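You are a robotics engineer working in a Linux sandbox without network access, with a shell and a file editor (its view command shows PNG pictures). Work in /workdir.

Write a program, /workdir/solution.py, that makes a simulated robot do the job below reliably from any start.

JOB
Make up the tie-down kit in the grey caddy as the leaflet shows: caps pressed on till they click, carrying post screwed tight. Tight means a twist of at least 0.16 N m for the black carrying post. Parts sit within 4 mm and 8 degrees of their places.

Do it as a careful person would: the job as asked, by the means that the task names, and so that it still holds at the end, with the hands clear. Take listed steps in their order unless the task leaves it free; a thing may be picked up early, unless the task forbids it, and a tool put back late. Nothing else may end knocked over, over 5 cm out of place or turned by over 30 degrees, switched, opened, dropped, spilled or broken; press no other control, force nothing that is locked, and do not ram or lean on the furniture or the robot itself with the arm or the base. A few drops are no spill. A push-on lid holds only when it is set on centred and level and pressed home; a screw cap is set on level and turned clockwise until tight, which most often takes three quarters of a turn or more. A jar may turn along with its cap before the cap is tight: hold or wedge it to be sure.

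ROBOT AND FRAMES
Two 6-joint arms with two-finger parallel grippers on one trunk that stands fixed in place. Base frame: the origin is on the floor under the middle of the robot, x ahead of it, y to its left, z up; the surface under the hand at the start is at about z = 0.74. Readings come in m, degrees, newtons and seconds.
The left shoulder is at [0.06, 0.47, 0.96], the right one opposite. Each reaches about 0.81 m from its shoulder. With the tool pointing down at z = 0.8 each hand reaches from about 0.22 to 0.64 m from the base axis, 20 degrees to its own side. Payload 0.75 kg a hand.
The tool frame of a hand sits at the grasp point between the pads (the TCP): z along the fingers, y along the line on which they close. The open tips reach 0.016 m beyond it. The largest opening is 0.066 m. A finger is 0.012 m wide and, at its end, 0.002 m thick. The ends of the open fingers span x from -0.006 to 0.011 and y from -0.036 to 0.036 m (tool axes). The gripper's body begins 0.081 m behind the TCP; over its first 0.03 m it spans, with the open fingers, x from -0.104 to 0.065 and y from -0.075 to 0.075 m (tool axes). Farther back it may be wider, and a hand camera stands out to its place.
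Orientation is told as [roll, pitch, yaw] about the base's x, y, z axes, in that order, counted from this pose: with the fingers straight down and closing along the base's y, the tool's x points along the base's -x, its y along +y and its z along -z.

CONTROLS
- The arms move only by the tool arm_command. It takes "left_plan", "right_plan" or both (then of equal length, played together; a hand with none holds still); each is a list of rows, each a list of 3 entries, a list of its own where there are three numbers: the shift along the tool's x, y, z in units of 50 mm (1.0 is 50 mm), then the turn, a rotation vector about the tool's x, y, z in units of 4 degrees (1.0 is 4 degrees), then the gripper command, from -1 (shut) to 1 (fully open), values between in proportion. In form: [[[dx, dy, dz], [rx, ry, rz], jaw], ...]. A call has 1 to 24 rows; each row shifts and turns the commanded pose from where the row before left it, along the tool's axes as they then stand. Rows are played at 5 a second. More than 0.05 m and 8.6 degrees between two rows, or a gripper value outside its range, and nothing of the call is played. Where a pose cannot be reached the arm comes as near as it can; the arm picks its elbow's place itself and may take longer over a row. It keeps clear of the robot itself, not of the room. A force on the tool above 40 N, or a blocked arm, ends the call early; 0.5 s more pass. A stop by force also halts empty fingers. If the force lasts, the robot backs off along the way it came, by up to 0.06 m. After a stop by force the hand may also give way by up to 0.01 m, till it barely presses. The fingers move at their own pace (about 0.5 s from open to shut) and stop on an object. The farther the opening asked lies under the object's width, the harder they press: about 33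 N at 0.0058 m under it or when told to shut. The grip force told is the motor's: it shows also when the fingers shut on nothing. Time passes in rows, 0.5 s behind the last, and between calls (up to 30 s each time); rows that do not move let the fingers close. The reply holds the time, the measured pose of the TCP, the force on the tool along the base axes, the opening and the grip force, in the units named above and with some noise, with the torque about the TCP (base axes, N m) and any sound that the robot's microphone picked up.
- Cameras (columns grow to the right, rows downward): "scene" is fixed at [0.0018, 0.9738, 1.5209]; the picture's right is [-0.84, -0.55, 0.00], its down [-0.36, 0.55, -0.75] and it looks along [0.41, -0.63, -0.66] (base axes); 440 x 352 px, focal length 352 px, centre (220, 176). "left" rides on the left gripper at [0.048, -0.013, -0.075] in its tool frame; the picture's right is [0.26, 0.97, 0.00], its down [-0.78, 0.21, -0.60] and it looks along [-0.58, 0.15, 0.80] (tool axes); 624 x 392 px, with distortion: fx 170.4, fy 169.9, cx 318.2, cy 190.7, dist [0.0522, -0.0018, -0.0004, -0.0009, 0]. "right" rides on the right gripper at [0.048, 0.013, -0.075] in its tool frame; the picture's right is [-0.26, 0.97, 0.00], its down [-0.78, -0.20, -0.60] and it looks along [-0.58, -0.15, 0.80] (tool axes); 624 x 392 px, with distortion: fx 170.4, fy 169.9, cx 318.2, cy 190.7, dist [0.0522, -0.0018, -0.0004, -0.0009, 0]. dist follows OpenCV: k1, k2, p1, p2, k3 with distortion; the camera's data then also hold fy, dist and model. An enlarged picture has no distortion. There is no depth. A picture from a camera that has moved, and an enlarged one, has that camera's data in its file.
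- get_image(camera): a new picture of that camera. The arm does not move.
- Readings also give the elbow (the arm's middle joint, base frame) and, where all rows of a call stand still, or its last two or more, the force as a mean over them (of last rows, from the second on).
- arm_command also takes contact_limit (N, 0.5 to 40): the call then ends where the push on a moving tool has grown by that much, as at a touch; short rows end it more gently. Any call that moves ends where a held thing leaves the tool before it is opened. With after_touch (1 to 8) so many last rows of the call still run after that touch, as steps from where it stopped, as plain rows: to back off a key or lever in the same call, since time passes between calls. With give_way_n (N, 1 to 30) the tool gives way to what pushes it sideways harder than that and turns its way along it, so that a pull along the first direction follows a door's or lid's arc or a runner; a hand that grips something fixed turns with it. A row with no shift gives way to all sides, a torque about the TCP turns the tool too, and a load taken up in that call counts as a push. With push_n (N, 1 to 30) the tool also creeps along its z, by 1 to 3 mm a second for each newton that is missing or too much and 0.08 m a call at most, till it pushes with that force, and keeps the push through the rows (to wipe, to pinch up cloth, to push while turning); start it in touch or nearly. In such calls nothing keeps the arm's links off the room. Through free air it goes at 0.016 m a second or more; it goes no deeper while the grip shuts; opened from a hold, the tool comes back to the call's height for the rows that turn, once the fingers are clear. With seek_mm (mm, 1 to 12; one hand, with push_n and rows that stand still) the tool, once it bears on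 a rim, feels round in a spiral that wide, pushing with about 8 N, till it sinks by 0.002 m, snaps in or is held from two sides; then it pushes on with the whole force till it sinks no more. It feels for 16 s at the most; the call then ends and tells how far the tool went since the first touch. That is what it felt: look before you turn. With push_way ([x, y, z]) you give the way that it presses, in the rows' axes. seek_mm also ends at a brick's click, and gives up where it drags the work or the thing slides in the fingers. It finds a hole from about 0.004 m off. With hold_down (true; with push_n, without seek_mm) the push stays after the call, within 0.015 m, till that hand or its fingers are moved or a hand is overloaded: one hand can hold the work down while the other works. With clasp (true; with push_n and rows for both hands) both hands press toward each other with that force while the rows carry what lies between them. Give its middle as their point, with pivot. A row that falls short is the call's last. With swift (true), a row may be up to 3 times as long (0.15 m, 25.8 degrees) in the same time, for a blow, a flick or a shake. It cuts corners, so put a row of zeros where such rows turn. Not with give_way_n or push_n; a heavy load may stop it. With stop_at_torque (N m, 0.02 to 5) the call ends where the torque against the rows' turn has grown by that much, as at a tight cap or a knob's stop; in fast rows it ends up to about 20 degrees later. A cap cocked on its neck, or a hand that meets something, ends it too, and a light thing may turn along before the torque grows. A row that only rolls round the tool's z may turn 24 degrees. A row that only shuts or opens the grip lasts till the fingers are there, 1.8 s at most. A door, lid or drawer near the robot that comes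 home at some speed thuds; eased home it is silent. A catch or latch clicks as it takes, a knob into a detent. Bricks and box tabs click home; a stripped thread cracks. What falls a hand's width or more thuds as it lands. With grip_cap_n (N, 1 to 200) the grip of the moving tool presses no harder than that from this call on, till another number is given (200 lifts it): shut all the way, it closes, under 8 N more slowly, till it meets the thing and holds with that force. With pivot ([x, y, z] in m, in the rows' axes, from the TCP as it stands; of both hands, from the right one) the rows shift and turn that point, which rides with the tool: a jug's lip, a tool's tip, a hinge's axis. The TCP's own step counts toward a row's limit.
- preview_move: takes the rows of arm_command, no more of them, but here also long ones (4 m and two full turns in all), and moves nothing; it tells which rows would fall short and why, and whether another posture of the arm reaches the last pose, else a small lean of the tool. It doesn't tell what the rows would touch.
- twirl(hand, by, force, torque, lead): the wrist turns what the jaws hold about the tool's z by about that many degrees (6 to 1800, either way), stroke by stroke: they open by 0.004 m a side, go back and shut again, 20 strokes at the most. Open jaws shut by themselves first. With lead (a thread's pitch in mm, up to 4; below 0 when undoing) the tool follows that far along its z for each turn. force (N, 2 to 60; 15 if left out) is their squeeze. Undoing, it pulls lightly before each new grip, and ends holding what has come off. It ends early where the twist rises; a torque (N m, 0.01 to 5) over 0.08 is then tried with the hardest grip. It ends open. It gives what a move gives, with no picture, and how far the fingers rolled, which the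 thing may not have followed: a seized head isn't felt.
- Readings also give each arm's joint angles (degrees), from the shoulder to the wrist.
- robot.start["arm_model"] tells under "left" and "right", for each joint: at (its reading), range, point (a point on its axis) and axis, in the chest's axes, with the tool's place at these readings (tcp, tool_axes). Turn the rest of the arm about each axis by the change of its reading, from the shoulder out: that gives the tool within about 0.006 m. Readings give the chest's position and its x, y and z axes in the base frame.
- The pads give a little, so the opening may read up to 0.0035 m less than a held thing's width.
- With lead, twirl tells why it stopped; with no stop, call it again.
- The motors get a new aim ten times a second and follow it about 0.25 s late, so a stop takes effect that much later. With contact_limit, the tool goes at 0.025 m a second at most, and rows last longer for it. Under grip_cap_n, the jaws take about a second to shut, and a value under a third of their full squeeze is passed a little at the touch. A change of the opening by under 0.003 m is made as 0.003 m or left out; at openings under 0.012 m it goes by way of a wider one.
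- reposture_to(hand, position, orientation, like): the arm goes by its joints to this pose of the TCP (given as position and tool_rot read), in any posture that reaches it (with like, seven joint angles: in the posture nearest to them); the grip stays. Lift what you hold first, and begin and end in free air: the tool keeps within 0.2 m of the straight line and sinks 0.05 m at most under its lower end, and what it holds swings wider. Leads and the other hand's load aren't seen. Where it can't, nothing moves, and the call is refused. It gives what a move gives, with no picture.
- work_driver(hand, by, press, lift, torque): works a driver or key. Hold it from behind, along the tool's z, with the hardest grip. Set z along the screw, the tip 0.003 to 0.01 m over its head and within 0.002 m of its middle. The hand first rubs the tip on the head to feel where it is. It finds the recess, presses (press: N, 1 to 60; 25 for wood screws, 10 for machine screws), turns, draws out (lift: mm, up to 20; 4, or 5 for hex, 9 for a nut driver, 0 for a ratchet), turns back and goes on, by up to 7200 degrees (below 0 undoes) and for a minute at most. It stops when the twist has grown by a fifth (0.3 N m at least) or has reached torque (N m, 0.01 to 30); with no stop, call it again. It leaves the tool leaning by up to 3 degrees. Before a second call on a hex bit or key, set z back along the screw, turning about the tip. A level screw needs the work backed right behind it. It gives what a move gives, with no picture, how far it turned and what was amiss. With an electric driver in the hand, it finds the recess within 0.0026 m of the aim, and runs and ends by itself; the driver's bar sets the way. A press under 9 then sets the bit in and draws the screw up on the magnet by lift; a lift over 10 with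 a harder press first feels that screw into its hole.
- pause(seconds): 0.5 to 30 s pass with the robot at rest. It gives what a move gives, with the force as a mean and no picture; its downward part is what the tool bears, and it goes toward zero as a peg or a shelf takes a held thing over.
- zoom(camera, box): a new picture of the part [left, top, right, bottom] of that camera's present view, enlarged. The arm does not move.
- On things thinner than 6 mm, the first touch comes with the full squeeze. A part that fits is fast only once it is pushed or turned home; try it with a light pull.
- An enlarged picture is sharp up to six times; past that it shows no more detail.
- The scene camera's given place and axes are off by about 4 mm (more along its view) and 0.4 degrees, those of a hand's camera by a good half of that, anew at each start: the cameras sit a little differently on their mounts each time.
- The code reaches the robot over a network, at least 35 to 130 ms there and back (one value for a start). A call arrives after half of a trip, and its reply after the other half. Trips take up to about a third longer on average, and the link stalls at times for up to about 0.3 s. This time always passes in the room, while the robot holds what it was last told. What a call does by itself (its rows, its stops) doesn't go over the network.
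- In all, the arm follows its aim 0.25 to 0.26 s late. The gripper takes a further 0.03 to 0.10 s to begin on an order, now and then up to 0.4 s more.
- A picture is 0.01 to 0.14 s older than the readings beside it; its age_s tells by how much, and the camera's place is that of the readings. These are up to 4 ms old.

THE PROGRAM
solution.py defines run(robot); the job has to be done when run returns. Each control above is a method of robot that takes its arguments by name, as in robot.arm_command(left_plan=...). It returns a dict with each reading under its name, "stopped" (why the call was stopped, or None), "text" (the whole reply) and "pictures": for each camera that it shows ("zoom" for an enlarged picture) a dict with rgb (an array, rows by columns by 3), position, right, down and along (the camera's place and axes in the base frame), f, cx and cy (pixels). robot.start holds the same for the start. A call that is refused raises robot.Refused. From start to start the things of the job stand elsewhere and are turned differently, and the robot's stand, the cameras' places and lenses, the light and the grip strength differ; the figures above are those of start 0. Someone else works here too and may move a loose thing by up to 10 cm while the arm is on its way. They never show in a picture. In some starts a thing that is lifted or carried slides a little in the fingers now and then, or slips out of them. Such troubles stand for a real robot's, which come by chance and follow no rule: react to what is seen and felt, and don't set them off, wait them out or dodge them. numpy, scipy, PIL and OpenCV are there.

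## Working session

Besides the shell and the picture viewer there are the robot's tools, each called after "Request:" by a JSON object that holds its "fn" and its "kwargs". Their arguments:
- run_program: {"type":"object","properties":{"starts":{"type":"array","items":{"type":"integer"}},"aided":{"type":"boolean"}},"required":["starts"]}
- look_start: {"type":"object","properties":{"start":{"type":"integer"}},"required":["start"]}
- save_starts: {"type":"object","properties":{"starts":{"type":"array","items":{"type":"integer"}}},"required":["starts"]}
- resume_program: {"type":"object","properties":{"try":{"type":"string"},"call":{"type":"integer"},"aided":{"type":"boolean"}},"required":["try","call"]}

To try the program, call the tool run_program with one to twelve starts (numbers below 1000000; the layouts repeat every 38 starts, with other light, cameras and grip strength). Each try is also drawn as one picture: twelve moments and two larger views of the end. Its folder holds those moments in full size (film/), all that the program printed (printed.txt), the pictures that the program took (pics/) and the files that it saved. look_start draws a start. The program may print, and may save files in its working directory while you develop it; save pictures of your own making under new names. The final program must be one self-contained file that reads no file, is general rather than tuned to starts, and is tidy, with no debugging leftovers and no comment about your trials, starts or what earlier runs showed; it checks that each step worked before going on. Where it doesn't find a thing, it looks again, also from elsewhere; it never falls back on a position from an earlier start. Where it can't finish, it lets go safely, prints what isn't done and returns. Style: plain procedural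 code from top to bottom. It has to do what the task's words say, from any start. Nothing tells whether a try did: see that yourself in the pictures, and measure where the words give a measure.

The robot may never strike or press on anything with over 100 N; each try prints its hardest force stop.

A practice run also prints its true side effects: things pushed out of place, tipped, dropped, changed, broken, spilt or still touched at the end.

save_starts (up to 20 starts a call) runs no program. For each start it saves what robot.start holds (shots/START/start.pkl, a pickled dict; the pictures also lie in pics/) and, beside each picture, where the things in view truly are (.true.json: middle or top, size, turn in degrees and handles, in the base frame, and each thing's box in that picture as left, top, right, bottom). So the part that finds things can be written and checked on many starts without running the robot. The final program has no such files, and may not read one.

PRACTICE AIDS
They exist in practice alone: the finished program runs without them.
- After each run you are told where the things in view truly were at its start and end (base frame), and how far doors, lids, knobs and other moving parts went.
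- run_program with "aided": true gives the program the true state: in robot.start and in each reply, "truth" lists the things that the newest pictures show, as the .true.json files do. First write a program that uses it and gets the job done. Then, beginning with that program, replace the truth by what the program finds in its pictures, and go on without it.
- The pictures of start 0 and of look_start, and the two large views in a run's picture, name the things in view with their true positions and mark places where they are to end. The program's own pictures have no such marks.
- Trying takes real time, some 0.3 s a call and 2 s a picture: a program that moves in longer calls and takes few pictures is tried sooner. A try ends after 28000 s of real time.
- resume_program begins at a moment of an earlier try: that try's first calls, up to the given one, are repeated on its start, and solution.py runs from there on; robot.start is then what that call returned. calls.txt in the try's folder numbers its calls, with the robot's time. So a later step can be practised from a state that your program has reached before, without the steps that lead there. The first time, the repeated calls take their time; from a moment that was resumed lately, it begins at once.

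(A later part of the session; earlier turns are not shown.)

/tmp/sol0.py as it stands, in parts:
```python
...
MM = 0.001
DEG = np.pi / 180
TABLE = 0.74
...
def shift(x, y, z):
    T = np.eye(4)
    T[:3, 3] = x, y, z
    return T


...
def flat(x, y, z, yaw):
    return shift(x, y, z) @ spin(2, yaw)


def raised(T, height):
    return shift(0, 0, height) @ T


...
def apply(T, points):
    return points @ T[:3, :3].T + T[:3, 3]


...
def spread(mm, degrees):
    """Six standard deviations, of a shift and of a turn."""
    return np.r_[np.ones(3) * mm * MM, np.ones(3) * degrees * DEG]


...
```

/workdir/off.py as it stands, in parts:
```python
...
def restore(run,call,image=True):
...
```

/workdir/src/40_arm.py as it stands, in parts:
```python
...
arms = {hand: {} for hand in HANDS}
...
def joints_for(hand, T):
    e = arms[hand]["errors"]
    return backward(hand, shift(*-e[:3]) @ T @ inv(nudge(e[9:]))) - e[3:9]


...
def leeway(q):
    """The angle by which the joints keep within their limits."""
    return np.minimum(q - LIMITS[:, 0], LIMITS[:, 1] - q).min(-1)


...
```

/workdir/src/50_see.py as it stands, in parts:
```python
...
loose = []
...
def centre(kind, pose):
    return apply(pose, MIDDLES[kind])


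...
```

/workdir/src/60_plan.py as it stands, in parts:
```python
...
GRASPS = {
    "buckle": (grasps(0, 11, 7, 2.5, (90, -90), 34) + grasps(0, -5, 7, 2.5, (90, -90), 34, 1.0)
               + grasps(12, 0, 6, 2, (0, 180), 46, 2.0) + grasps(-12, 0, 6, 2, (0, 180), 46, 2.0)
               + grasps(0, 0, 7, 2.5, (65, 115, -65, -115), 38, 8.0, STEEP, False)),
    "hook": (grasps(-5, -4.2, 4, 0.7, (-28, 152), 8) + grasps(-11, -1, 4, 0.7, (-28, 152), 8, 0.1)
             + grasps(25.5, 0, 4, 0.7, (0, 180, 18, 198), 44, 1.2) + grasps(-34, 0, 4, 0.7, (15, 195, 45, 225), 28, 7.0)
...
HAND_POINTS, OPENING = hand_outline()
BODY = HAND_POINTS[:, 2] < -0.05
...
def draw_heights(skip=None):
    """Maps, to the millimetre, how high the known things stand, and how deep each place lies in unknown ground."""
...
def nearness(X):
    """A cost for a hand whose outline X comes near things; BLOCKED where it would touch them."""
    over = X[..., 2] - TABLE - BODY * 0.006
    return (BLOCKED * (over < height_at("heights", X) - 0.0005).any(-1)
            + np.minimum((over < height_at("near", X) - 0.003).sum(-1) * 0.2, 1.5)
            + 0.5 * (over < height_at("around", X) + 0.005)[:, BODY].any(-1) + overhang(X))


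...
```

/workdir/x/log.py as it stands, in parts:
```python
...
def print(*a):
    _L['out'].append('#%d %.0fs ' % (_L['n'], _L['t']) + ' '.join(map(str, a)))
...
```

View /workdir/v/a.png

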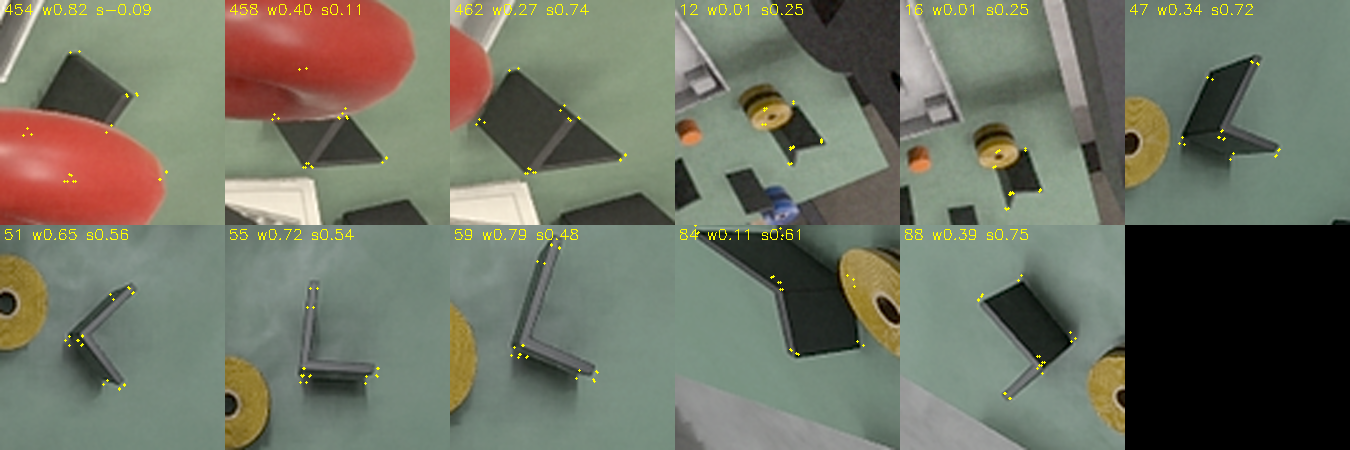

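```bash
cd /workdir && cat > t73.py <<'EOF'
exec(open('off.py').read())
np.set_printoptions(precision=1,suppress=True,linewidth=200)
restore('030_start93',536,False); print([(p['kind'],centre(p['kind'],p['pose'])/MM) for p in loose if p['kind']=='hook'])
loose[:]=[p for p in loose if p['kind']!='hook']; draw_heights()
pose=flat(.672,-.020,TABLE,-81*DEG); pose=shift(*(np.array([.672,-.02,.744])-centre('hook',pose)))@pose
for g in GRASPS['hook']:
    T=pose@g['pose']; q=joints_for('right',T); l=leeway(q)/DEG; l2=leeway(joints_for('right',raised(T,.04)))/DEG
    if l>-14.7: print(T[:3,3]/MM,'tilt %.0f'%(np.arccos(-T[2,2]*.9999)/DEG),'%.1f %.1f'%(l,l2),q/DEG,nearness(apply(T,HAND_POINTS+OPENING*.02)[None]), ((apply(T,HAND_POINTS)[:,2]-TABLE)[BODY].min()/MM).round())
print(arms['right']['errors']/np.r_[MM,MM,MM,[DEG]*6,spread(1,1)])
EOF
python3 t73.py; awk -F'[# ]' '$2>=1270 && $2<=1390' runs/030_start105/out.txt | cut -c1-170; awk -F'[# ]' '$2>=911 && $2<=935' runs/030_start105/out.txt | cut -c1-170
```

```text
[]
[669.4  -9.2 758.7] tilt 49 -14.4 -14.4 [ 41.8  83.   11.6 -24.8 128.1 140.1] [3.4] 18.0
[669.  -10.5 759.3] tilt 42 -14.4 -14.4 [ 41.2  81.9  11.6 -20.5 123.2 141.8] [3.4] 31.0
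[668.6 -11.8 759.5] tilt 35 -14.4 -14.4 [ 40.6  80.9  11.6 -16.5 118.1 143. ] [2.9] 43.0
[668.1 -13.1 759.5] tilt 28 -14.4 -14.4 [ 39.8  80.1  11.6 -12.7 112.9 143.8] [2.3] 54.0
[667.5 -14.7 759.2] tilt 20 -14.4 -14.4 [ 38.9  79.4  11.6  -8.4 106.7 144.2] [1.6] 66.0
[666.8 -16.8 758.2] tilt 10 -14.4 -14.4 [ 37.5  78.8  11.6  -3.2  98.7 143.9] [1.1] 80.0
[666.1 -18.8 756.7] tilt 1 -14.4 -14.4 [ 36.   78.7  11.6   2.3  90.4 142.8] [0.2] 85.0
[665.5 -20.7 757.2] tilt 10 -14.4 -14.4 [ 34.3  78.9  11.6   8.2  82.1 140.7] [0.] 80.0
[664.9 -22.5 757.1] tilt 20 -14.4 -14.4 [ 32.6  79.6  11.6  14.9  73.8 137.5] [0.] 73.0
[664.4 -23.8 756.7] tilt 28 -14.4 -14.4 [ 31.2  80.6  11.6  21.1  67.2 133.8] [0.] 56.0
[664.1 -24.8 756.1] tilt 35 -14.4 -14.4 [ 30.   81.8  11.6  27.4  61.6 129.6] [0.5] 38.0
[663.8 -25.6 755.3] tilt 42 -14.4 -14.4 [ 28.8  83.3  11.6  34.7  56.3 124.3] [0.6] 20.0
[665.2 -21.4 759.3] tilt 42 -14.4 -14.4 [ 28.9  83.1  11.6  34.9  56.4 -55.7] [0.6] 31.0
[665.7 -20.1 759.5] tilt 35 -14.4 -14.4 [ 30.1  81.6  11.6  27.6  61.6 -50.4] [0.] 43.0
[666.1 -18.8 759.5] tilt 28 -14.4 -14.4 [ 31.3  80.5  11.6  21.4  67.2 -46.2] [0.1] 54.0
[666.7 -17.2 759.2] tilt 20 -14.4 -14.4 [ 32.7  79.5  11.6  15.2  73.7 -42.5] [0.1] 66.0
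[667.4 -15.1 758.2] tilt 10 -14.4 -14.4 [ 34.5  78.8  11.6   8.5  82.  -39.2] [0.1] 80.0
[668.1 -13.1 756.7] tilt 1 -14.4 -14.4 [ 36.1  78.7  11.6   2.6  90.2 -37.1] [0.6] 85.0
[668.8 -11.2 757.2] tilt 10 -14.4 -14.4 [ 37.6  78.8  11.6  -2.8  98.5 -36. ] [1.2] 80.0
[669.4  -9.4 757.1] tilt 20 -14.4 -14.4 [ 38.9  79.4  11.6  -8.1 106.4 -35.6] [1.9] 73.0
[669.8  -8.1 756.7] tilt 28 -14.4 -14.4 [ 39.9  80.2  11.6 -12.3 112.6 -36. ] [2.8] 56.0
[670.2  -7.1 756.1] tilt 35 -14.4 -14.4 [ 40.6  81.1  11.6 -16.1 117.9 -36.7] [3.4] 38.0
[670.5  -6.2 755.3] tilt 42 -14.4 -14.4 [ 41.3  82.   11.6 -20.  122.9 -37.9] [3.4] 20.0
[670.7  -5.5 754.2] tilt 49 -14.4 -14.4 [ 41.9  83.2  11.6 -24.3 127.8 -39.5] [105.] 1.0
[671.6  -2.8 758.7] tilt 49 -14.4 -14.4 [ 42.   83.   11.6 -24.7 128.2 140.3] [3.8] 18.0
[671.2  -4.  759.3] tilt 42 -14.4 -14.4 [ 41.5  81.9  11.6 -20.4 123.3 142. ] [3.4] 31.0
[670.8  -5.3 759.5] tilt 35 -14.4 -14.4 [ 40.8  80.9  11.6 -16.4 118.2 143.3] [3.3] 43.0
[670.3  -6.7 759.5] tilt 28 -14.4 -14.4 [ 40.1  80.1  11.6 -12.6 112.9 144. ] [2.7] 54.0
[669.8  -8.3 759.2] tilt 20 -14.4 -14.4 [ 39.1  79.4  11.6  -8.4 106.7 144.4] [1.8] 66.0
[669.1 -10.3 758.2] tilt 10 -14.4 -14.4 [ 37.8  78.8  11.6  -3.1  98.7 144.2] [1.2] 80.0
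[668.4 -12.4 756.7] tilt 1 -14.4 -14.4 [ 36.3  78.7  11.6   2.3  90.4 143.1] [0.6] 85.0
[667.7 -14.3 757.2] tilt 10 -14.4 -14.4 [ 34.6  78.9  11.6   8.2  82.1 141. ] [0.] 80.0
[667.1 -16.1 757.1] tilt 20 -14.4 -14.4 [ 32.9  79.6  11.6  14.8  73.7 137.8] [0.] 73.0
[666.6 -17.4 756.7] tilt 28 -14.4 -14.4 [ 31.6  80.6  11.6  21.   67.1 134.2] [0.] 56.0
[666.3 -18.4 756.1] tilt 35 -14.4 -14.4 [ 30.4  81.8  11.6  27.2  61.4 130. ] [0.] 38.0
[666.  -19.2 755.3] tilt 42 -14.4 -14.4 [ 29.2  83.3  11.6  34.4  56.1 124.7] [0.5] 20.0
[667.5 -15.  759.3] tilt 42 -14.4 -14.4 [ 29.3  83.1  11.6  34.7  56.2 -55.3] [0.] 31.0
[667.9 -13.7 759.5] tilt 35 -14.4 -14.4 [ 30.5  81.6  11.6  27.5  61.5 -50. ] [0.1] 43.0
[668.4 -12.3 759.5] tilt 28 -14.4 -14.4 [ 31.7  80.5  11.6  21.3  67.1 -45.8] [0.1] 54.0
[668.9 -10.7 759.2] tilt 20 -14.4 -14.4 [ 33.1  79.5  11.6  15.1  73.6 -42.1] [0.] 66.0
[669.6  -8.7 758.2] tilt 10 -14.4 -14.4 [ 34.8  78.8  11.6   8.5  82.  -38.9] [0.1] 80.0
[670.3  -6.7 756.7] tilt 1 -14.4 -14.4 [ 36.4  78.7  11.6   2.6  90.2 -36.8] [0.8] 85.0
[671.   -4.8 757.2] tilt 10 -14.4 -14.4 [ 37.9  78.8  11.6  -2.8  98.5 -35.7] [1.3] 80.0
[671.6  -3.  757.1] tilt 20 -14.4 -14.4 [ 39.2  79.4  11.6  -8.  106.5 -35.4] [2.1] 73.0
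[672.   -1.7 756.7] tilt 28 -14.4 -14.4 [ 40.1  80.2  11.6 -12.2 112.7 -35.7] [2.8] 56.0
[672.4  -0.7 756.1] tilt 35 -14.4 -14.4 [ 40.9  81.   11.6 -15.9 117.9 -36.5] [3.4] 38.0
[672.7   0.2 755.3] tilt 42 -14.4 -14.4 [ 41.5  82.   11.6 -19.9 123.  -37.6] [3.8] 20.0
[672.9   0.9 754.2] tilt 49 -14.4 -14.4 [ 42.1  83.1  11.6 -24.2 128.  -39.3] [105.] 1.0
[674.9 -38.4 758.7] tilt 49 -14.4 -14.4 [ 43.8  83.3  11.6 -39.4 112.9 115.7] [1.3] 18.0
[675.1 -39.7 759.3] tilt 42 -14.4 -14.4 [ 42.8  82.1  11.6 -33.5 109.8 116.4] [1.3] 31.0
[675.3 -41.  759.5] tilt 35 -14.4 -14.4 [ 41.6  81.1  11.6 -27.7 106.6 116.7] [1.3] 43.0
[675.6 -42.5 759.5] tilt 28 -14.4 -14.4 [ 40.2  80.2  11.6 -21.9 103.3 116.6] [0.8] 54.0
[675.8 -44.1 759.2] tilt 20 -14.4 -14.4 [ 38.5  79.4  11.6 -15.2  99.5 116. ] [0.7] 66.0
[676.2 -46.3 758.2] tilt 10 -14.4 -14.4 [ 36.2  78.8  11.6  -6.6  94.8 114.7] [101.8] 80.0
[676.5 -48.4 756.7] tilt 1 -14.4 -14.4 [ 33.7  78.7  11.6   2.3  90.3 112.5] [102.1] 85.0
[676.8 -50.4 757.2] tilt 10 -14.4 -14.4 [ 31.1  78.9  11.6  11.5  86.3 109.5] [102.1] 80.0
[677.1 -52.3 757.1] tilt 20 -14.4 -14.4 [ 28.5  79.6  11.6  21.2  82.7 105.8] [102.3] 73.0
[677.3 -53.6 756.7] tilt 28 -14.4 -14.4 [ 26.4  80.5  11.6  29.2  80.3 102.3] [102.6] 56.0
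[677.5 -54.6 756.1] tilt 35 -14.4 -14.4 [24.7 81.6 11.6 36.5 78.5 98.9] [102.5] 38.0
[677.6 -55.5 755.3] tilt 42 -14.4 -14.4 [23.1 83.  11.6 43.9 77.2 95.3] [102.6] 20.0
[676.9 -51.1 759.3] tilt 42 -14.4 -14.4 [ 23.3  82.8  11.6  44.2  77.4 -84.5] [101.8] 31.0
[676.7 -49.8 759.5] tilt 35 -14.4 -14.4 [ 24.9  81.5  11.6  36.8  78.7 -80.9] [101.4] 43.0
[676.5 -48.4 759.5] tilt 28 -14.4 -14.4 [ 26.6  80.4  11.6  29.5  80.4 -77.5] [101.] 54.0
[676.2 -46.7 759.2] tilt 20 -14.4 -14.4 [ 28.7  79.5  11.6  21.5  82.8 -74. ] [0.8] 66.0
[675.9 -44.6 758.2] tilt 10 -14.4 -14.4 [ 31.3  78.8  11.6  11.8  86.3 -70.3] [0.6] 80.0
[675.6 -42.5 756.7] tilt 1 -14.4 -14.4 [ 33.9  78.7  11.6   2.6  90.3 -67.3] [1.] 85.0
[675.3 -40.4 757.2] tilt 10 -14.4 -14.4 [ 36.4  78.9  11.6  -6.2  94.8 -65.1] [0.7] 80.0
[675.  -38.6 757.1] tilt 20 -14.4 -14.4 [ 38.7  79.5  11.6 -14.8  99.5 -63.7] [1.1] 73.0
[674.7 -37.2 756.7] tilt 28 -14.4 -14.4 [ 40.4  80.3  11.6 -21.5 103.3 -63.1] [0.8] 56.0
[674.6 -36.2 756.1] tilt 35 -14.4 -14.4 [ 41.7  81.2  11.6 -27.3 106.5 -63. ] [1.3] 38.0
[674.4 -35.3 755.3] tilt 42 -14.4 -14.4 [ 42.9  82.3  11.6 -33.1 109.7 -63.3] [1.3] 20.0
[674.3 -34.5 754.2] tilt 49 -14.4 -14.4 [ 43.9  83.5  11.6 -38.9 112.8 -63.9] [102.5] 1.0
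[672.8 -39.1 758.7] tilt 49 -14.4 -14.4 [ 45.4  83.6  11.6 -44.3 101.2 103.7] [0.7] 18.0
[673.4 -40.2 759.3] tilt 42 -14.4 -14.4 [ 44.2  82.3  11.6 -37.9  99.3 103.1] [0.6] 31.0
[674.  -41.5 759.5] tilt 35 -14.4 -14.4 [ 42.7  81.2  11.6 -31.4  97.5 102.2] [0.6] 43.0
[674.7 -42.8 759.5] tilt 28 -14.4 -14.4 [ 41.1  80.3  11.6 -24.9  95.7 101. ] [0.2] 54.0
[675.5 -44.3 759.2] tilt 20 -14.4 -14.4 [ 39.1  79.4  11.6 -17.2  93.9  99.5] [0.3] 66.0
[676.4 -46.2 758.2] tilt 10 -14.4 -14.4 [36.5 78.8 11.6 -7.6 91.9 97.2] [1.] 80.0
[677.4 -48.1 756.7] tilt 1 -14.4 -14.4 [33.7 78.7 11.6  2.3 90.2 94.5] [102.5] 85.0
[678.3 -49.9 757.2] tilt 10 -14.4 -14.4 [30.9 78.9 11.6 12.3 89.3 91.5] [102.5] 80.0
[679.2 -51.6 757.1] tilt 20 -14.4 -14.4 [28.1 79.6 11.6 22.3 88.8 88.4] [102.6] 73.0
[679.8 -52.8 756.7] tilt 28 -14.4 -14.4 [26.  80.5 11.6 30.3 88.8 85.9] [103.6] 56.0
[680.3 -53.7 756.1] tilt 35 -14.4 -14.4 [24.3 81.5 11.6 37.3 89.1 83.8] [105.] 38.0
[680.7 -54.6 755.3] tilt 42 -14.4 -14.4 [22.8 82.7 11.6 44.2 89.7 81.7] [106.2] 20.0
[679.3 -51.7 758.7] tilt 49 -14.6 -14.4 [  21.6   83.9   11.6   51.4   90.6 -100.1] [102.1] 18.0
[678.7 -50.6 759.3] tilt 42 -14.4 -14.4 [ 23.   82.5  11.6  44.5  89.9 -98. ] [102.1] 31.0
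[678.  -49.4 759.5] tilt 35 -14.4 -14.4 [ 24.5  81.3  11.6  37.6  89.3 -95.9] [101.6] 43.0
[677.4 -48.1 759.5] tilt 28 -14.4 -14.4 [ 26.3  80.3  11.6  30.6  89.  -93.8] [101.] 54.0
[676.6 -46.6 759.2] tilt 20 -14.4 -14.4 [ 28.4  79.5  11.6  22.6  89.  -91.3] [0.8] 66.0
[675.6 -44.6 758.2] tilt 10 -14.4 -14.4 [ 31.1  78.8  11.6  12.6  89.4 -88.2] [1.3] 80.0
[674.7 -42.7 756.7] tilt 1 -14.4 -14.4 [ 33.9  78.7  11.6   2.6  90.4 -85.3] [0.5] 85.0
[673.8 -40.9 757.2] tilt 10 -14.4 -14.4 [ 36.7  78.9  11.6  -7.2  92.  -82.6] [0.7] 80.0
[672.9 -39.2 757.1] tilt 20 -14.4 -14.4 [ 39.4  79.5  11.6 -16.9  94.  -80.2] [0.2] 73.0
[672.3 -38.  756.7] tilt 28 -14.4 -14.4 [ 41.3  80.4  11.6 -24.5  95.8 -78.7] [0.2] 56.0
[671.8 -37.1 756.1] tilt 35 -14.4 -14.4 [ 42.9  81.3  11.6 -31.   97.6 -77.6] [0.8] 38.0
[671.4 -36.3 755.3] tilt 42 -14.4 -14.4 [ 44.3  82.5  11.6 -37.5  99.4 -76.6] [100.9] 20.0
[671.  -35.6 754.2] tilt 49 -14.5 -14.4 [ 45.6  83.8  11.6 -43.9 101.3 -76. ] [102.2] 1.0
[663.8  19.8 758.7] tilt 49 -14.4 -14.4 [ 48.5  83.3  11.6 -42.8 105.8 107.8] [0.6] 18.0
[664.4  18.7 759.3] tilt 42 -14.4 -14.4 [ 47.4  82.1  11.6 -36.6 103.4 107.8] [0.6] 31.0
[664.9  17.4 759.5] tilt 35 -14.4 -14.4 [ 46.   81.1  11.6 -30.3 101.1 107.4] [0.1] 43.0
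[665.5  16.1 759.5] tilt 28 -14.4 -14.4 [ 44.6  80.2  11.6 -24.   98.7 106.8] [0.1] 54.0
[666.2  14.5 759.2] tilt 20 -14.4 -14.4 [ 42.7  79.4  11.6 -16.6  96.1 105.7] [0.] 66.0
[667.1  12.6 758.2] tilt 10 -14.4 -14.4 [ 40.3  78.8  11.6  -7.3  93.1 103.9] [0.3] 80.0
[668.   10.6 756.7] tilt 1 -14.4 -14.4 [ 37.7  78.7  11.6   2.3  90.3 101.4] [0.6] 85.0
[668.8   8.7 757.2] tilt 10 -14.4 -14.4 [35.  78.9 11.6 12.1 88.1 98.6] [1.7] 80.0
[669.5   7.  757.1] tilt 20 -14.4 -14.4 [32.3 79.5 11.6 22.1 86.4 95.3] [102.5] 73.0
[670.1   5.8 756.7] tilt 28 -14.4 -14.4 [30.3 80.4 11.6 30.2 85.5 92.4] [103.3] 56.0
[670.5   4.8 756.1] tilt 35 -14.4 -14.4 [28.7 81.4 11.6 37.3 85.  89.8] [103.6] 38.0
[670.9   4.  755.3] tilt 42 -14.4 -14.4 [27.1 82.6 11.6 44.4 84.8 87.2] [103.6] 20.0
[669.6   6.9 758.7] tilt 49 -14.5 -14.4 [ 25.9  83.8  11.6  51.8  85.1 -95.2] [2.1] 18.0
[669.1   8.1 759.3] tilt 42 -14.4 -14.4 [ 27.3  82.5  11.6  44.7  85.  -92.6] [2.2] 31.0
[668.5   9.3 759.5] tilt 35 -14.4 -14.4 [ 28.9  81.3  11.6  37.6  85.1 -89.9] [2.2] 43.0
[667.9  10.6 759.5] tilt 28 -14.4 -14.4 [ 30.6  80.3  11.6  30.5  85.6 -87.3] [1.7] 54.0
[667.3  12.2 759.2] tilt 20 -14.4 -14.4 [ 32.6  79.4  11.6  22.4  86.5 -84.5] [1.6] 66.0
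[666.4  14.1 758.2] tilt 10 -14.4 -14.4 [ 35.2  78.8  11.6  12.4  88.2 -81.2] [1.] 80.0
[665.5  16.1 756.7] tilt 1 -14.4 -14.4 [ 37.9  78.7  11.6   2.6  90.4 -78.3] [0.6] 85.0
[664.7  18.  757.2] tilt 10 -14.4 -14.4 [ 40.5  78.8  11.6  -6.9  93.1 -75.9] [0.1] 80.0
[663.9  19.7 757.1] tilt 20 -14.4 -14.4 [ 43.   79.5  11.6 -16.3  96.2 -74. ] [0.] 73.0
[663.4  20.9 756.7] tilt 28 -14.4 -14.4 [ 44.8  80.3  11.6 -23.6  98.8 -72.9] [0.1] 56.0
[662.9  21.9 756.1] tilt 35 -14.4 -14.4 [ 46.2  81.2  11.6 -29.9 101.1 -72.3] [0.1] 38.0
[662.6  22.7 755.3] tilt 42 -14.4 -14.4 [ 47.5  82.3  11.6 -36.2 103.5 -71.9] [100.8] 20.0
[662.2  23.4 754.2] tilt 49 -14.4 -14.4 [ 48.6  83.5  11.6 -42.4 105.8 -71.8] [102.1] 1.0
[661.   17.5 758.7] tilt 49 -14.6 -14.4 [ 49.6  83.9  11.6 -47.   84.1  88.8] [101.3] 18.0
[662.   16.8 759.3] tilt 42 -14.4 -14.4 [ 48.2  82.5  11.6 -39.8  84.   86. ] [0.5] 31.0
[663.2  16.  759.5] tilt 35 -14.4 -14.4 [ 46.7  81.3  11.6 -32.7  84.3  83.3] [0.] 43.0
[664.3  15.1 759.5] tilt 28 -14.4 -14.4 [ 45.   80.3  11.6 -25.5  84.9  80.6] [0.] 54.0
[665.7  14.1 759.2] tilt 20 -14.4 -14.4 [ 42.9  79.4  11.6 -17.4  86.   77.7] [0.] 66.0
[667.4  12.8 758.2] tilt 10 -14.4 -14.4 [40.3 78.8 11.6 -7.4 87.8 74.3] [0.4] 80.0
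[669.2  11.6 756.7] tilt 1 -14.4 -14.4 [37.6 78.7 11.6  2.3 90.2 71.4] [0.4] 85.0
[670.8  10.4 757.2] tilt 10 -14.4 -14.4 [35.1 78.8 11.6 11.8 93.1 69. ] [1.] 80.0
[672.3   9.3 757.1] tilt 20 -14.4 -14.4 [32.6 79.5 11.6 21.1 96.4 67.2] [2.2] 73.0
[673.4   8.5 756.7] tilt 28 -14.4 -14.4 [30.8 80.3 11.6 28.4 99.1 66.2] [3.2] 56.0
[674.3   7.9 756.1] tilt 35 -14.4 -14.4 [ 29.4  81.2  11.6  34.6 101.5  65.6] [104.5] 38.0
[675.    7.3 755.3] tilt 42 -14.4 -14.4 [ 28.1  82.3  11.6  40.9 104.   65.4] [104.9] 20.0
[675.7   6.9 754.2] tilt 49 -14.4 -14.4 [ 27.   83.5  11.6  47.1 106.4  65.4] [106.7] 1.0
[672.5   9.2 758.7] tilt 49 -14.4 -14.4 [  27.2   83.3   11.6   47.4  106.7 -114.3] [4.7] 18.0
[671.4   9.9 759.3] tilt 42 -14.4 -14.4 [  28.3   82.1   11.6   41.2  104.2 -114.3] [4.3] 31.0
[670.3  10.8 759.5] tilt 35 -14.4 -14.4 [  29.6   81.1   11.6   34.9  101.8 -114. ] [3.7] 43.0
[669.1  11.6 759.5] tilt 28 -14.4 -14.4 [  31.1   80.2   11.6   28.6   99.4 -113.5] [2.7] 54.0
[667.8  12.6 759.2] tilt 20 -14.4 -14.4 [  32.9   79.4   11.6   21.4   96.6 -112.5] [1.4] 66.0
[666.   13.9 758.2] tilt 10 -14.4 -14.4 [  35.3   78.8   11.6   12.1   93.4 -110.7] [1.2] 80.0
[664.3  15.1 756.7] tilt 1 -14.4 -14.4 [  37.9   78.7   11.6    2.6   90.4 -108.3] [0.1] 85.0
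[662.7  16.3 757.2] tilt 10 -14.4 -14.4 [  40.6   78.9   11.6   -7.2   88.1 -105.4] [0.] 80.0
[661.1  17.4 757.1] tilt 20 -14.4 -14.4 [  43.2   79.5   11.6  -17.2   86.2 -102.1] [0.] 73.0
[660.   18.2 756.7] tilt 28 -14.4 -14.4 [ 45.2  80.4  11.6 -25.2  85.1 -99.2] [0.] 56.0
[659.2  18.8 756.1] tilt 35 -14.4 -14.4 [ 46.9  81.4  11.6 -32.4  84.5 -96.5] [0.5] 38.0
[658.4  19.4 755.3] tilt 42 -14.4 -14.4 [ 48.4  82.7  11.6 -39.5  84.2 -93.8] [100.7] 20.0
[666.9 -62.  759.3] tilt 42 -14.4 -14.4 [ 41.7  83.1  11.6 -34.8  63.1  61.3] [0.1] 31.0
[668.3 -62.2 759.5] tilt 35 -14.4 -14.4 [ 40.2  81.7  11.6 -27.1  66.8  56.1] [0.1] 43.0
[669.7 -62.5 759.5] tilt 28 -14.4 -14.4 [ 38.7  80.5  11.6 -20.2  71.   51.8] [0.1] 54.0
[680.7 -64.7 756.7] tilt 28 -14.4 -14.4 [ 27.8  80.3  11.6  20.9 109.9  39.5] [103.7] 56.0
[681.8 -64.9 756.1] tilt 35 -14.4 -14.4 [ 26.8  81.2  11.6  25.4 114.5  40.1] [104.1] 38.0
[682.7 -65.  755.3] tilt 42 -14.4 -14.4 [ 26.   82.2  11.6  30.2 119.1  41.1] [104.1] 20.0
[683.4 -65.2 754.2] tilt 49 -14.4 -14.4 [ 25.2  83.4  11.6  35.1 123.4  42.6] [104.1] 1.0
[679.6 -64.4 758.7] tilt 49 -14.4 -14.4 [  25.4   83.2   11.6   35.4  123.8 -137. ] [104.1] 18.0
[678.3 -64.2 759.3] tilt 42 -14.4 -14.4 [  26.1   82.    11.6   30.4  119.5 -138.6] [104.1] 31.0
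[676.9 -63.9 759.5] tilt 35 -14.4 -14.4 [  27.    81.    11.6   25.6  115.  -139.7] [103.9] 43.0
[675.5 -63.7 759.5] tilt 28 -14.4 -14.4 [  28.    80.2   11.6   21.   110.3 -140.3] [102.7] 54.0
[664.5 -61.5 756.7] tilt 28 -14.4 -14.4 [  39.    80.7   11.6  -20.1   71.3 -127.9] [0.1] 56.0
[663.4 -61.3 756.1] tilt 35 -14.4 -14.4 [  40.5   81.9   11.6  -27.1   67.1 -123.6] [0.1] 38.0
[662.5 -61.1 755.3] tilt 42 -14.4 -14.4 [  41.9   83.4   11.6  -34.7   63.3 -118.5] [0.6] 20.0
[674.1 -65.1 757.9] tilt 56 -2.2 3.3 [ 36.7  71.5  43.9 -54.8  18.5  63.5] [100.6] 5.0
[675.2 -64.7 758.7] tilt 49 -4.9 0.5 [ 36.2  74.2  34.  -27.7  27.9  36.3] [0.1] 18.0
[676.4 -64.3 759.3] tilt 42 -14.4 -14.4 [ 35.7  83.4  11.6 -13.8  45.9  21.7] [0.1] 31.0
[677.7 -63.9 759.5] tilt 35 -14.4 -14.4 [35.1 81.8 11.6 -9.4 53.7 18.2] [0.1] 43.0
[679.1 -63.4 759.5] tilt 28 -14.4 -14.4 [34.6 80.6 11.6 -6.1 61.5 15.7] [0.6] 54.0
[689.7 -59.7 756.7] tilt 28 -14.4 -14.4 [ 30.8  80.2  11.6   8.9 115.9  10.9] [105.9] 56.0
[690.7 -59.4 756.1] tilt 35 -14.4 -14.4 [ 30.5  81.1  11.6  10.6 121.9  11.4] [6.5] 38.0
[691.6 -59.1 755.3] tilt 42 -14.4 -14.4 [ 30.2  82.   11.6  12.4 127.7  12.1] [5.7] 20.0
[692.3 -58.8 754.2] tilt 49 -14.4 -14.4 [ 29.9  83.1  11.6  14.5 133.5  13.1] [106.6] 1.0
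[688.6 -60.1 758.7] tilt 49 -14.4 -14.4 [  30.    83.    11.6   14.5  134.  -166.8] [3.] 18.0
[687.4 -60.5 759.3] tilt 42 -14.4 -14.4 [  30.3   81.9   11.6   12.4  128.2 -167.8] [2.6] 31.0
[686.1 -61.  759.5] tilt 35 -14.4 -14.4 [  30.5   80.9   11.6   10.6  122.4 -168.5] [2.8] 43.0
[684.7 -61.5 759.5] tilt 28 -14.4 -14.4 [  30.9   80.1   11.6    8.9  116.3 -169. ] [103.] 54.0
[674.1 -65.1 756.7] tilt 28 -14.4 -14.4 [  34.7   80.7   11.6   -6.3   61.7 -164.1] [0.1] 56.0
[673.1 -65.5 756.1] tilt 35 -14.4 -14.4 [  35.3   82.    11.6   -9.6   53.9 -161.6] [0.1] 38.0
[672.2 -65.8 755.3] tilt 42 -14.4 -9.9 [  35.8   83.6   11.6  -14.    46.  -158. ] [0.1] 20.0
[671.5 -66.  754.2] tilt 49 -4.3 1.0 [  36.4   73.6   35.7  -28.8   27.3 -142.3] [101.7] 1.0
[670.9 -66.2 753. ] tilt 56 -2.1 3.4 [  36.8   71.4   44.7  -56.2   18.5 -114.9] [102.1] -17.0
[682.6 -64.1 757.9] tilt 56 -3.9 1.7 [ 29.2  73.2  40.2  49.1  16.8 -56.4] [100.5] 5.0
[683.4 -63.3 758.7] tilt 49 -7.8 -2.0 [ 29.5  77.1  27.9  24.8  29.1 -31.9] [0.9] 18.0
[684.4 -62.4 759.3] tilt 42 -14.4 -14.4 [ 29.9  83.3  11.6  15.4  45.  -22.2] [101.2] 31.0
[685.4 -61.4 759.5] tilt 35 -14.4 -14.4 [ 30.4  81.8  11.6  11.9  53.1 -19.3] [101.4] 43.0
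[686.4 -60.4 759.5] tilt 28 -14.4 -14.4 [ 30.8  80.6  11.6   9.3  61.  -17.3] [101.6] 54.0
[694.5 -52.6 756.7] tilt 28 -14.4 -14.4 [ 33.7  80.2  11.6  -2.4 116.2 -13.5] [8.7] 56.0
[695.3 -51.9 756.1] tilt 35 -14.4 -14.4 [ 34.   81.   11.6  -3.7 122.3 -13.9] [9.3] 38.0
[695.9 -51.2 755.3] tilt 42 -14.4 -14.4 [ 34.2  82.   11.6  -5.2 128.2 -14.4] [10.7] 20.0
[696.5 -50.7 754.2] tilt 49 -14.4 -14.4 [ 34.4  83.1  11.6  -6.8 134.  -15.2] [111.9] 1.0
[693.6 -53.4 758.7] tilt 49 -14.4 -14.4 [ 34.4  82.9  11.6  -7.1 134.5 164.6] [3.8] 18.0
[692.7 -54.3 759.3] tilt 42 -14.4 -14.4 [ 34.2  81.8  11.6  -5.5 128.6 165.4] [3.8] 31.0
[691.7 -55.3 759.5] tilt 35 -14.4 -14.4 [ 34.   80.9  11.6  -4.  122.7 166. ] [3.4] 43.0
[690.7 -56.3 759.5] tilt 28 -14.4 -14.4 [ 33.7  80.1  11.6  -2.7 116.6 166.4] [3.] 54.0
[682.6 -64.1 756.7] tilt 28 -14.4 -14.4 [ 30.8  80.7  11.6   9.   61.1 162.8] [101.4] 56.0
[681.8 -64.9 756.1] tilt 35 -14.4 -14.4 [ 30.4  82.   11.6  11.6  53.2 160.8] [101.1] 38.0
[681.2 -65.5 755.3] tilt 42 -14.4 -14.4 [ 29.9  83.6  11.6  15.1  45.  158. ] [101.] 20.0
[680.6 -66.  754.2] tilt 49 -6.8 -1.1 [ 29.5  76.1  30.6  25.3  27.7 147.4] [101.9] 1.0
[680.2 -66.4 753. ] tilt 56 -3.6 2.0 [ 29.2  72.9  41.4  50.3  16.2 122.3] [102.] -17.0
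[-0.7  1.2 -0.3  0.7  0.3 -0.4 -2.4 -0.5  2.8 -0.6  0.   1.1  0.1  0.2  0.1]
#1281 1891s survey [525.  268.5 -89.5] post(350,94|0.80)
#1281 1891s    left [-1.6  2.9  0.2 -0.2  0.1 -0.2 -2.2 -1.3  3.5 -0.4 -0.5  0.4 -0.1  0.   0.2] [-1.4 -0.9  0.4]
#1281 1891s    right [ 1.6 -2.9 -0.9 -1.4 -0.5  0.2  2.9  3.4  5.5 -1.3 -1.4 -0.5 -0.2  0.1  0.2] [ 0.3  2.5 -2.6]
#1281 1891s   stray? guard 0.43 [855.4 672.3 762.5] lean 1 out []
#1281 1891s   stray? guard 0.16 [811.5 719.4 742.8] lean 90 out []
#1281 1891s   stray? guard 0.28 [798.7 719.2 742.8] lean 90 out []
#1281 1891s   stray? guard 0.25 [882.5 688.9 742.8] lean 90 out []
#1281 1891s   stray? guard 0.09 [823.3 760.7 742.8] lean 90 out []
#1281 1891s no guard is in sight
#1384 2048s survey [525.  268.3 -89.6] post(349,94|0.78)
#1384 2048s    left [-1.6  3.   0.2 -0.2  0.  -0.2 -2.2 -1.3  3.5 -0.4 -0.5  0.5 -0.1  0.   0.2] [-1.4 -0.9  0.4]
#1384 2048s    right [ 1.6 -3.  -1.2 -1.4 -0.5  0.2  2.9  3.4  5.5 -1.4 -1.5 -0.7 -0.2  0.   0.2] [ 0.3  2.5 -2.6]
#1384 2048s   stray? guard 0.34 [874.8 686.9 742.8] lean 90 out []
#1384 2048s   stray? guard 0.18 [812.  719.4 742.8] lean 90 out []
#1384 2048s   stray? guard 0.31 [795.9 717.3 742.8] lean 90 out []
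#1384 2048s   stray? guard 0.08 [824.2 766.3 742.8] lean 90 out []
#1384 2048s   stray? guard -0.37 [920.9 399.4 768.7] lean 90 out []
#1384 2048s no guard is in sight
#911 1338s survey [525.3 268.8 -89.5] guard(664,378|0.66) post(350,95|0.79)
#911 1338s    left [-1.5  2.7  0.5 -0.1  0.1 -0.3 -2.2 -1.3  3.5 -0.3 -0.4  0.3 -0.1  0.   0.2] [-1.4 -0.9  0.4]
#911 1338s    right [ 1.6 -2.6 -0.3 -1.4 -0.5  0.2  2.8  3.4  5.4 -1.  -1.1 -0.1 -0.2  0.1  0.2] [ 0.3  2.5 -2.6]
#911 1338s   stray? guard 0.18 [813.3 722.3 742.8] lean 90 out []
#911 1338s   stray? guard 0.30 [801.8 722.6 742.8] lean 90 out []
#911 1338s   stray? guard 0.46 [845.4 669.  762.5] lean 1 out []
#911 1338s   stray? guard 0.08 [820.5 757.1 742.8] lean 90 out []
#911 1338s   stray? guard 0.30 [868.4 683.  742.8] lean 90 out []
#911 1338s   plan guard [664.4 377.6 762.5]  cost 0.8 left w4 tilt 20 stop None
#916 1378s the guard isn't where it was
#931 1393s no way to take the guard to its place
```

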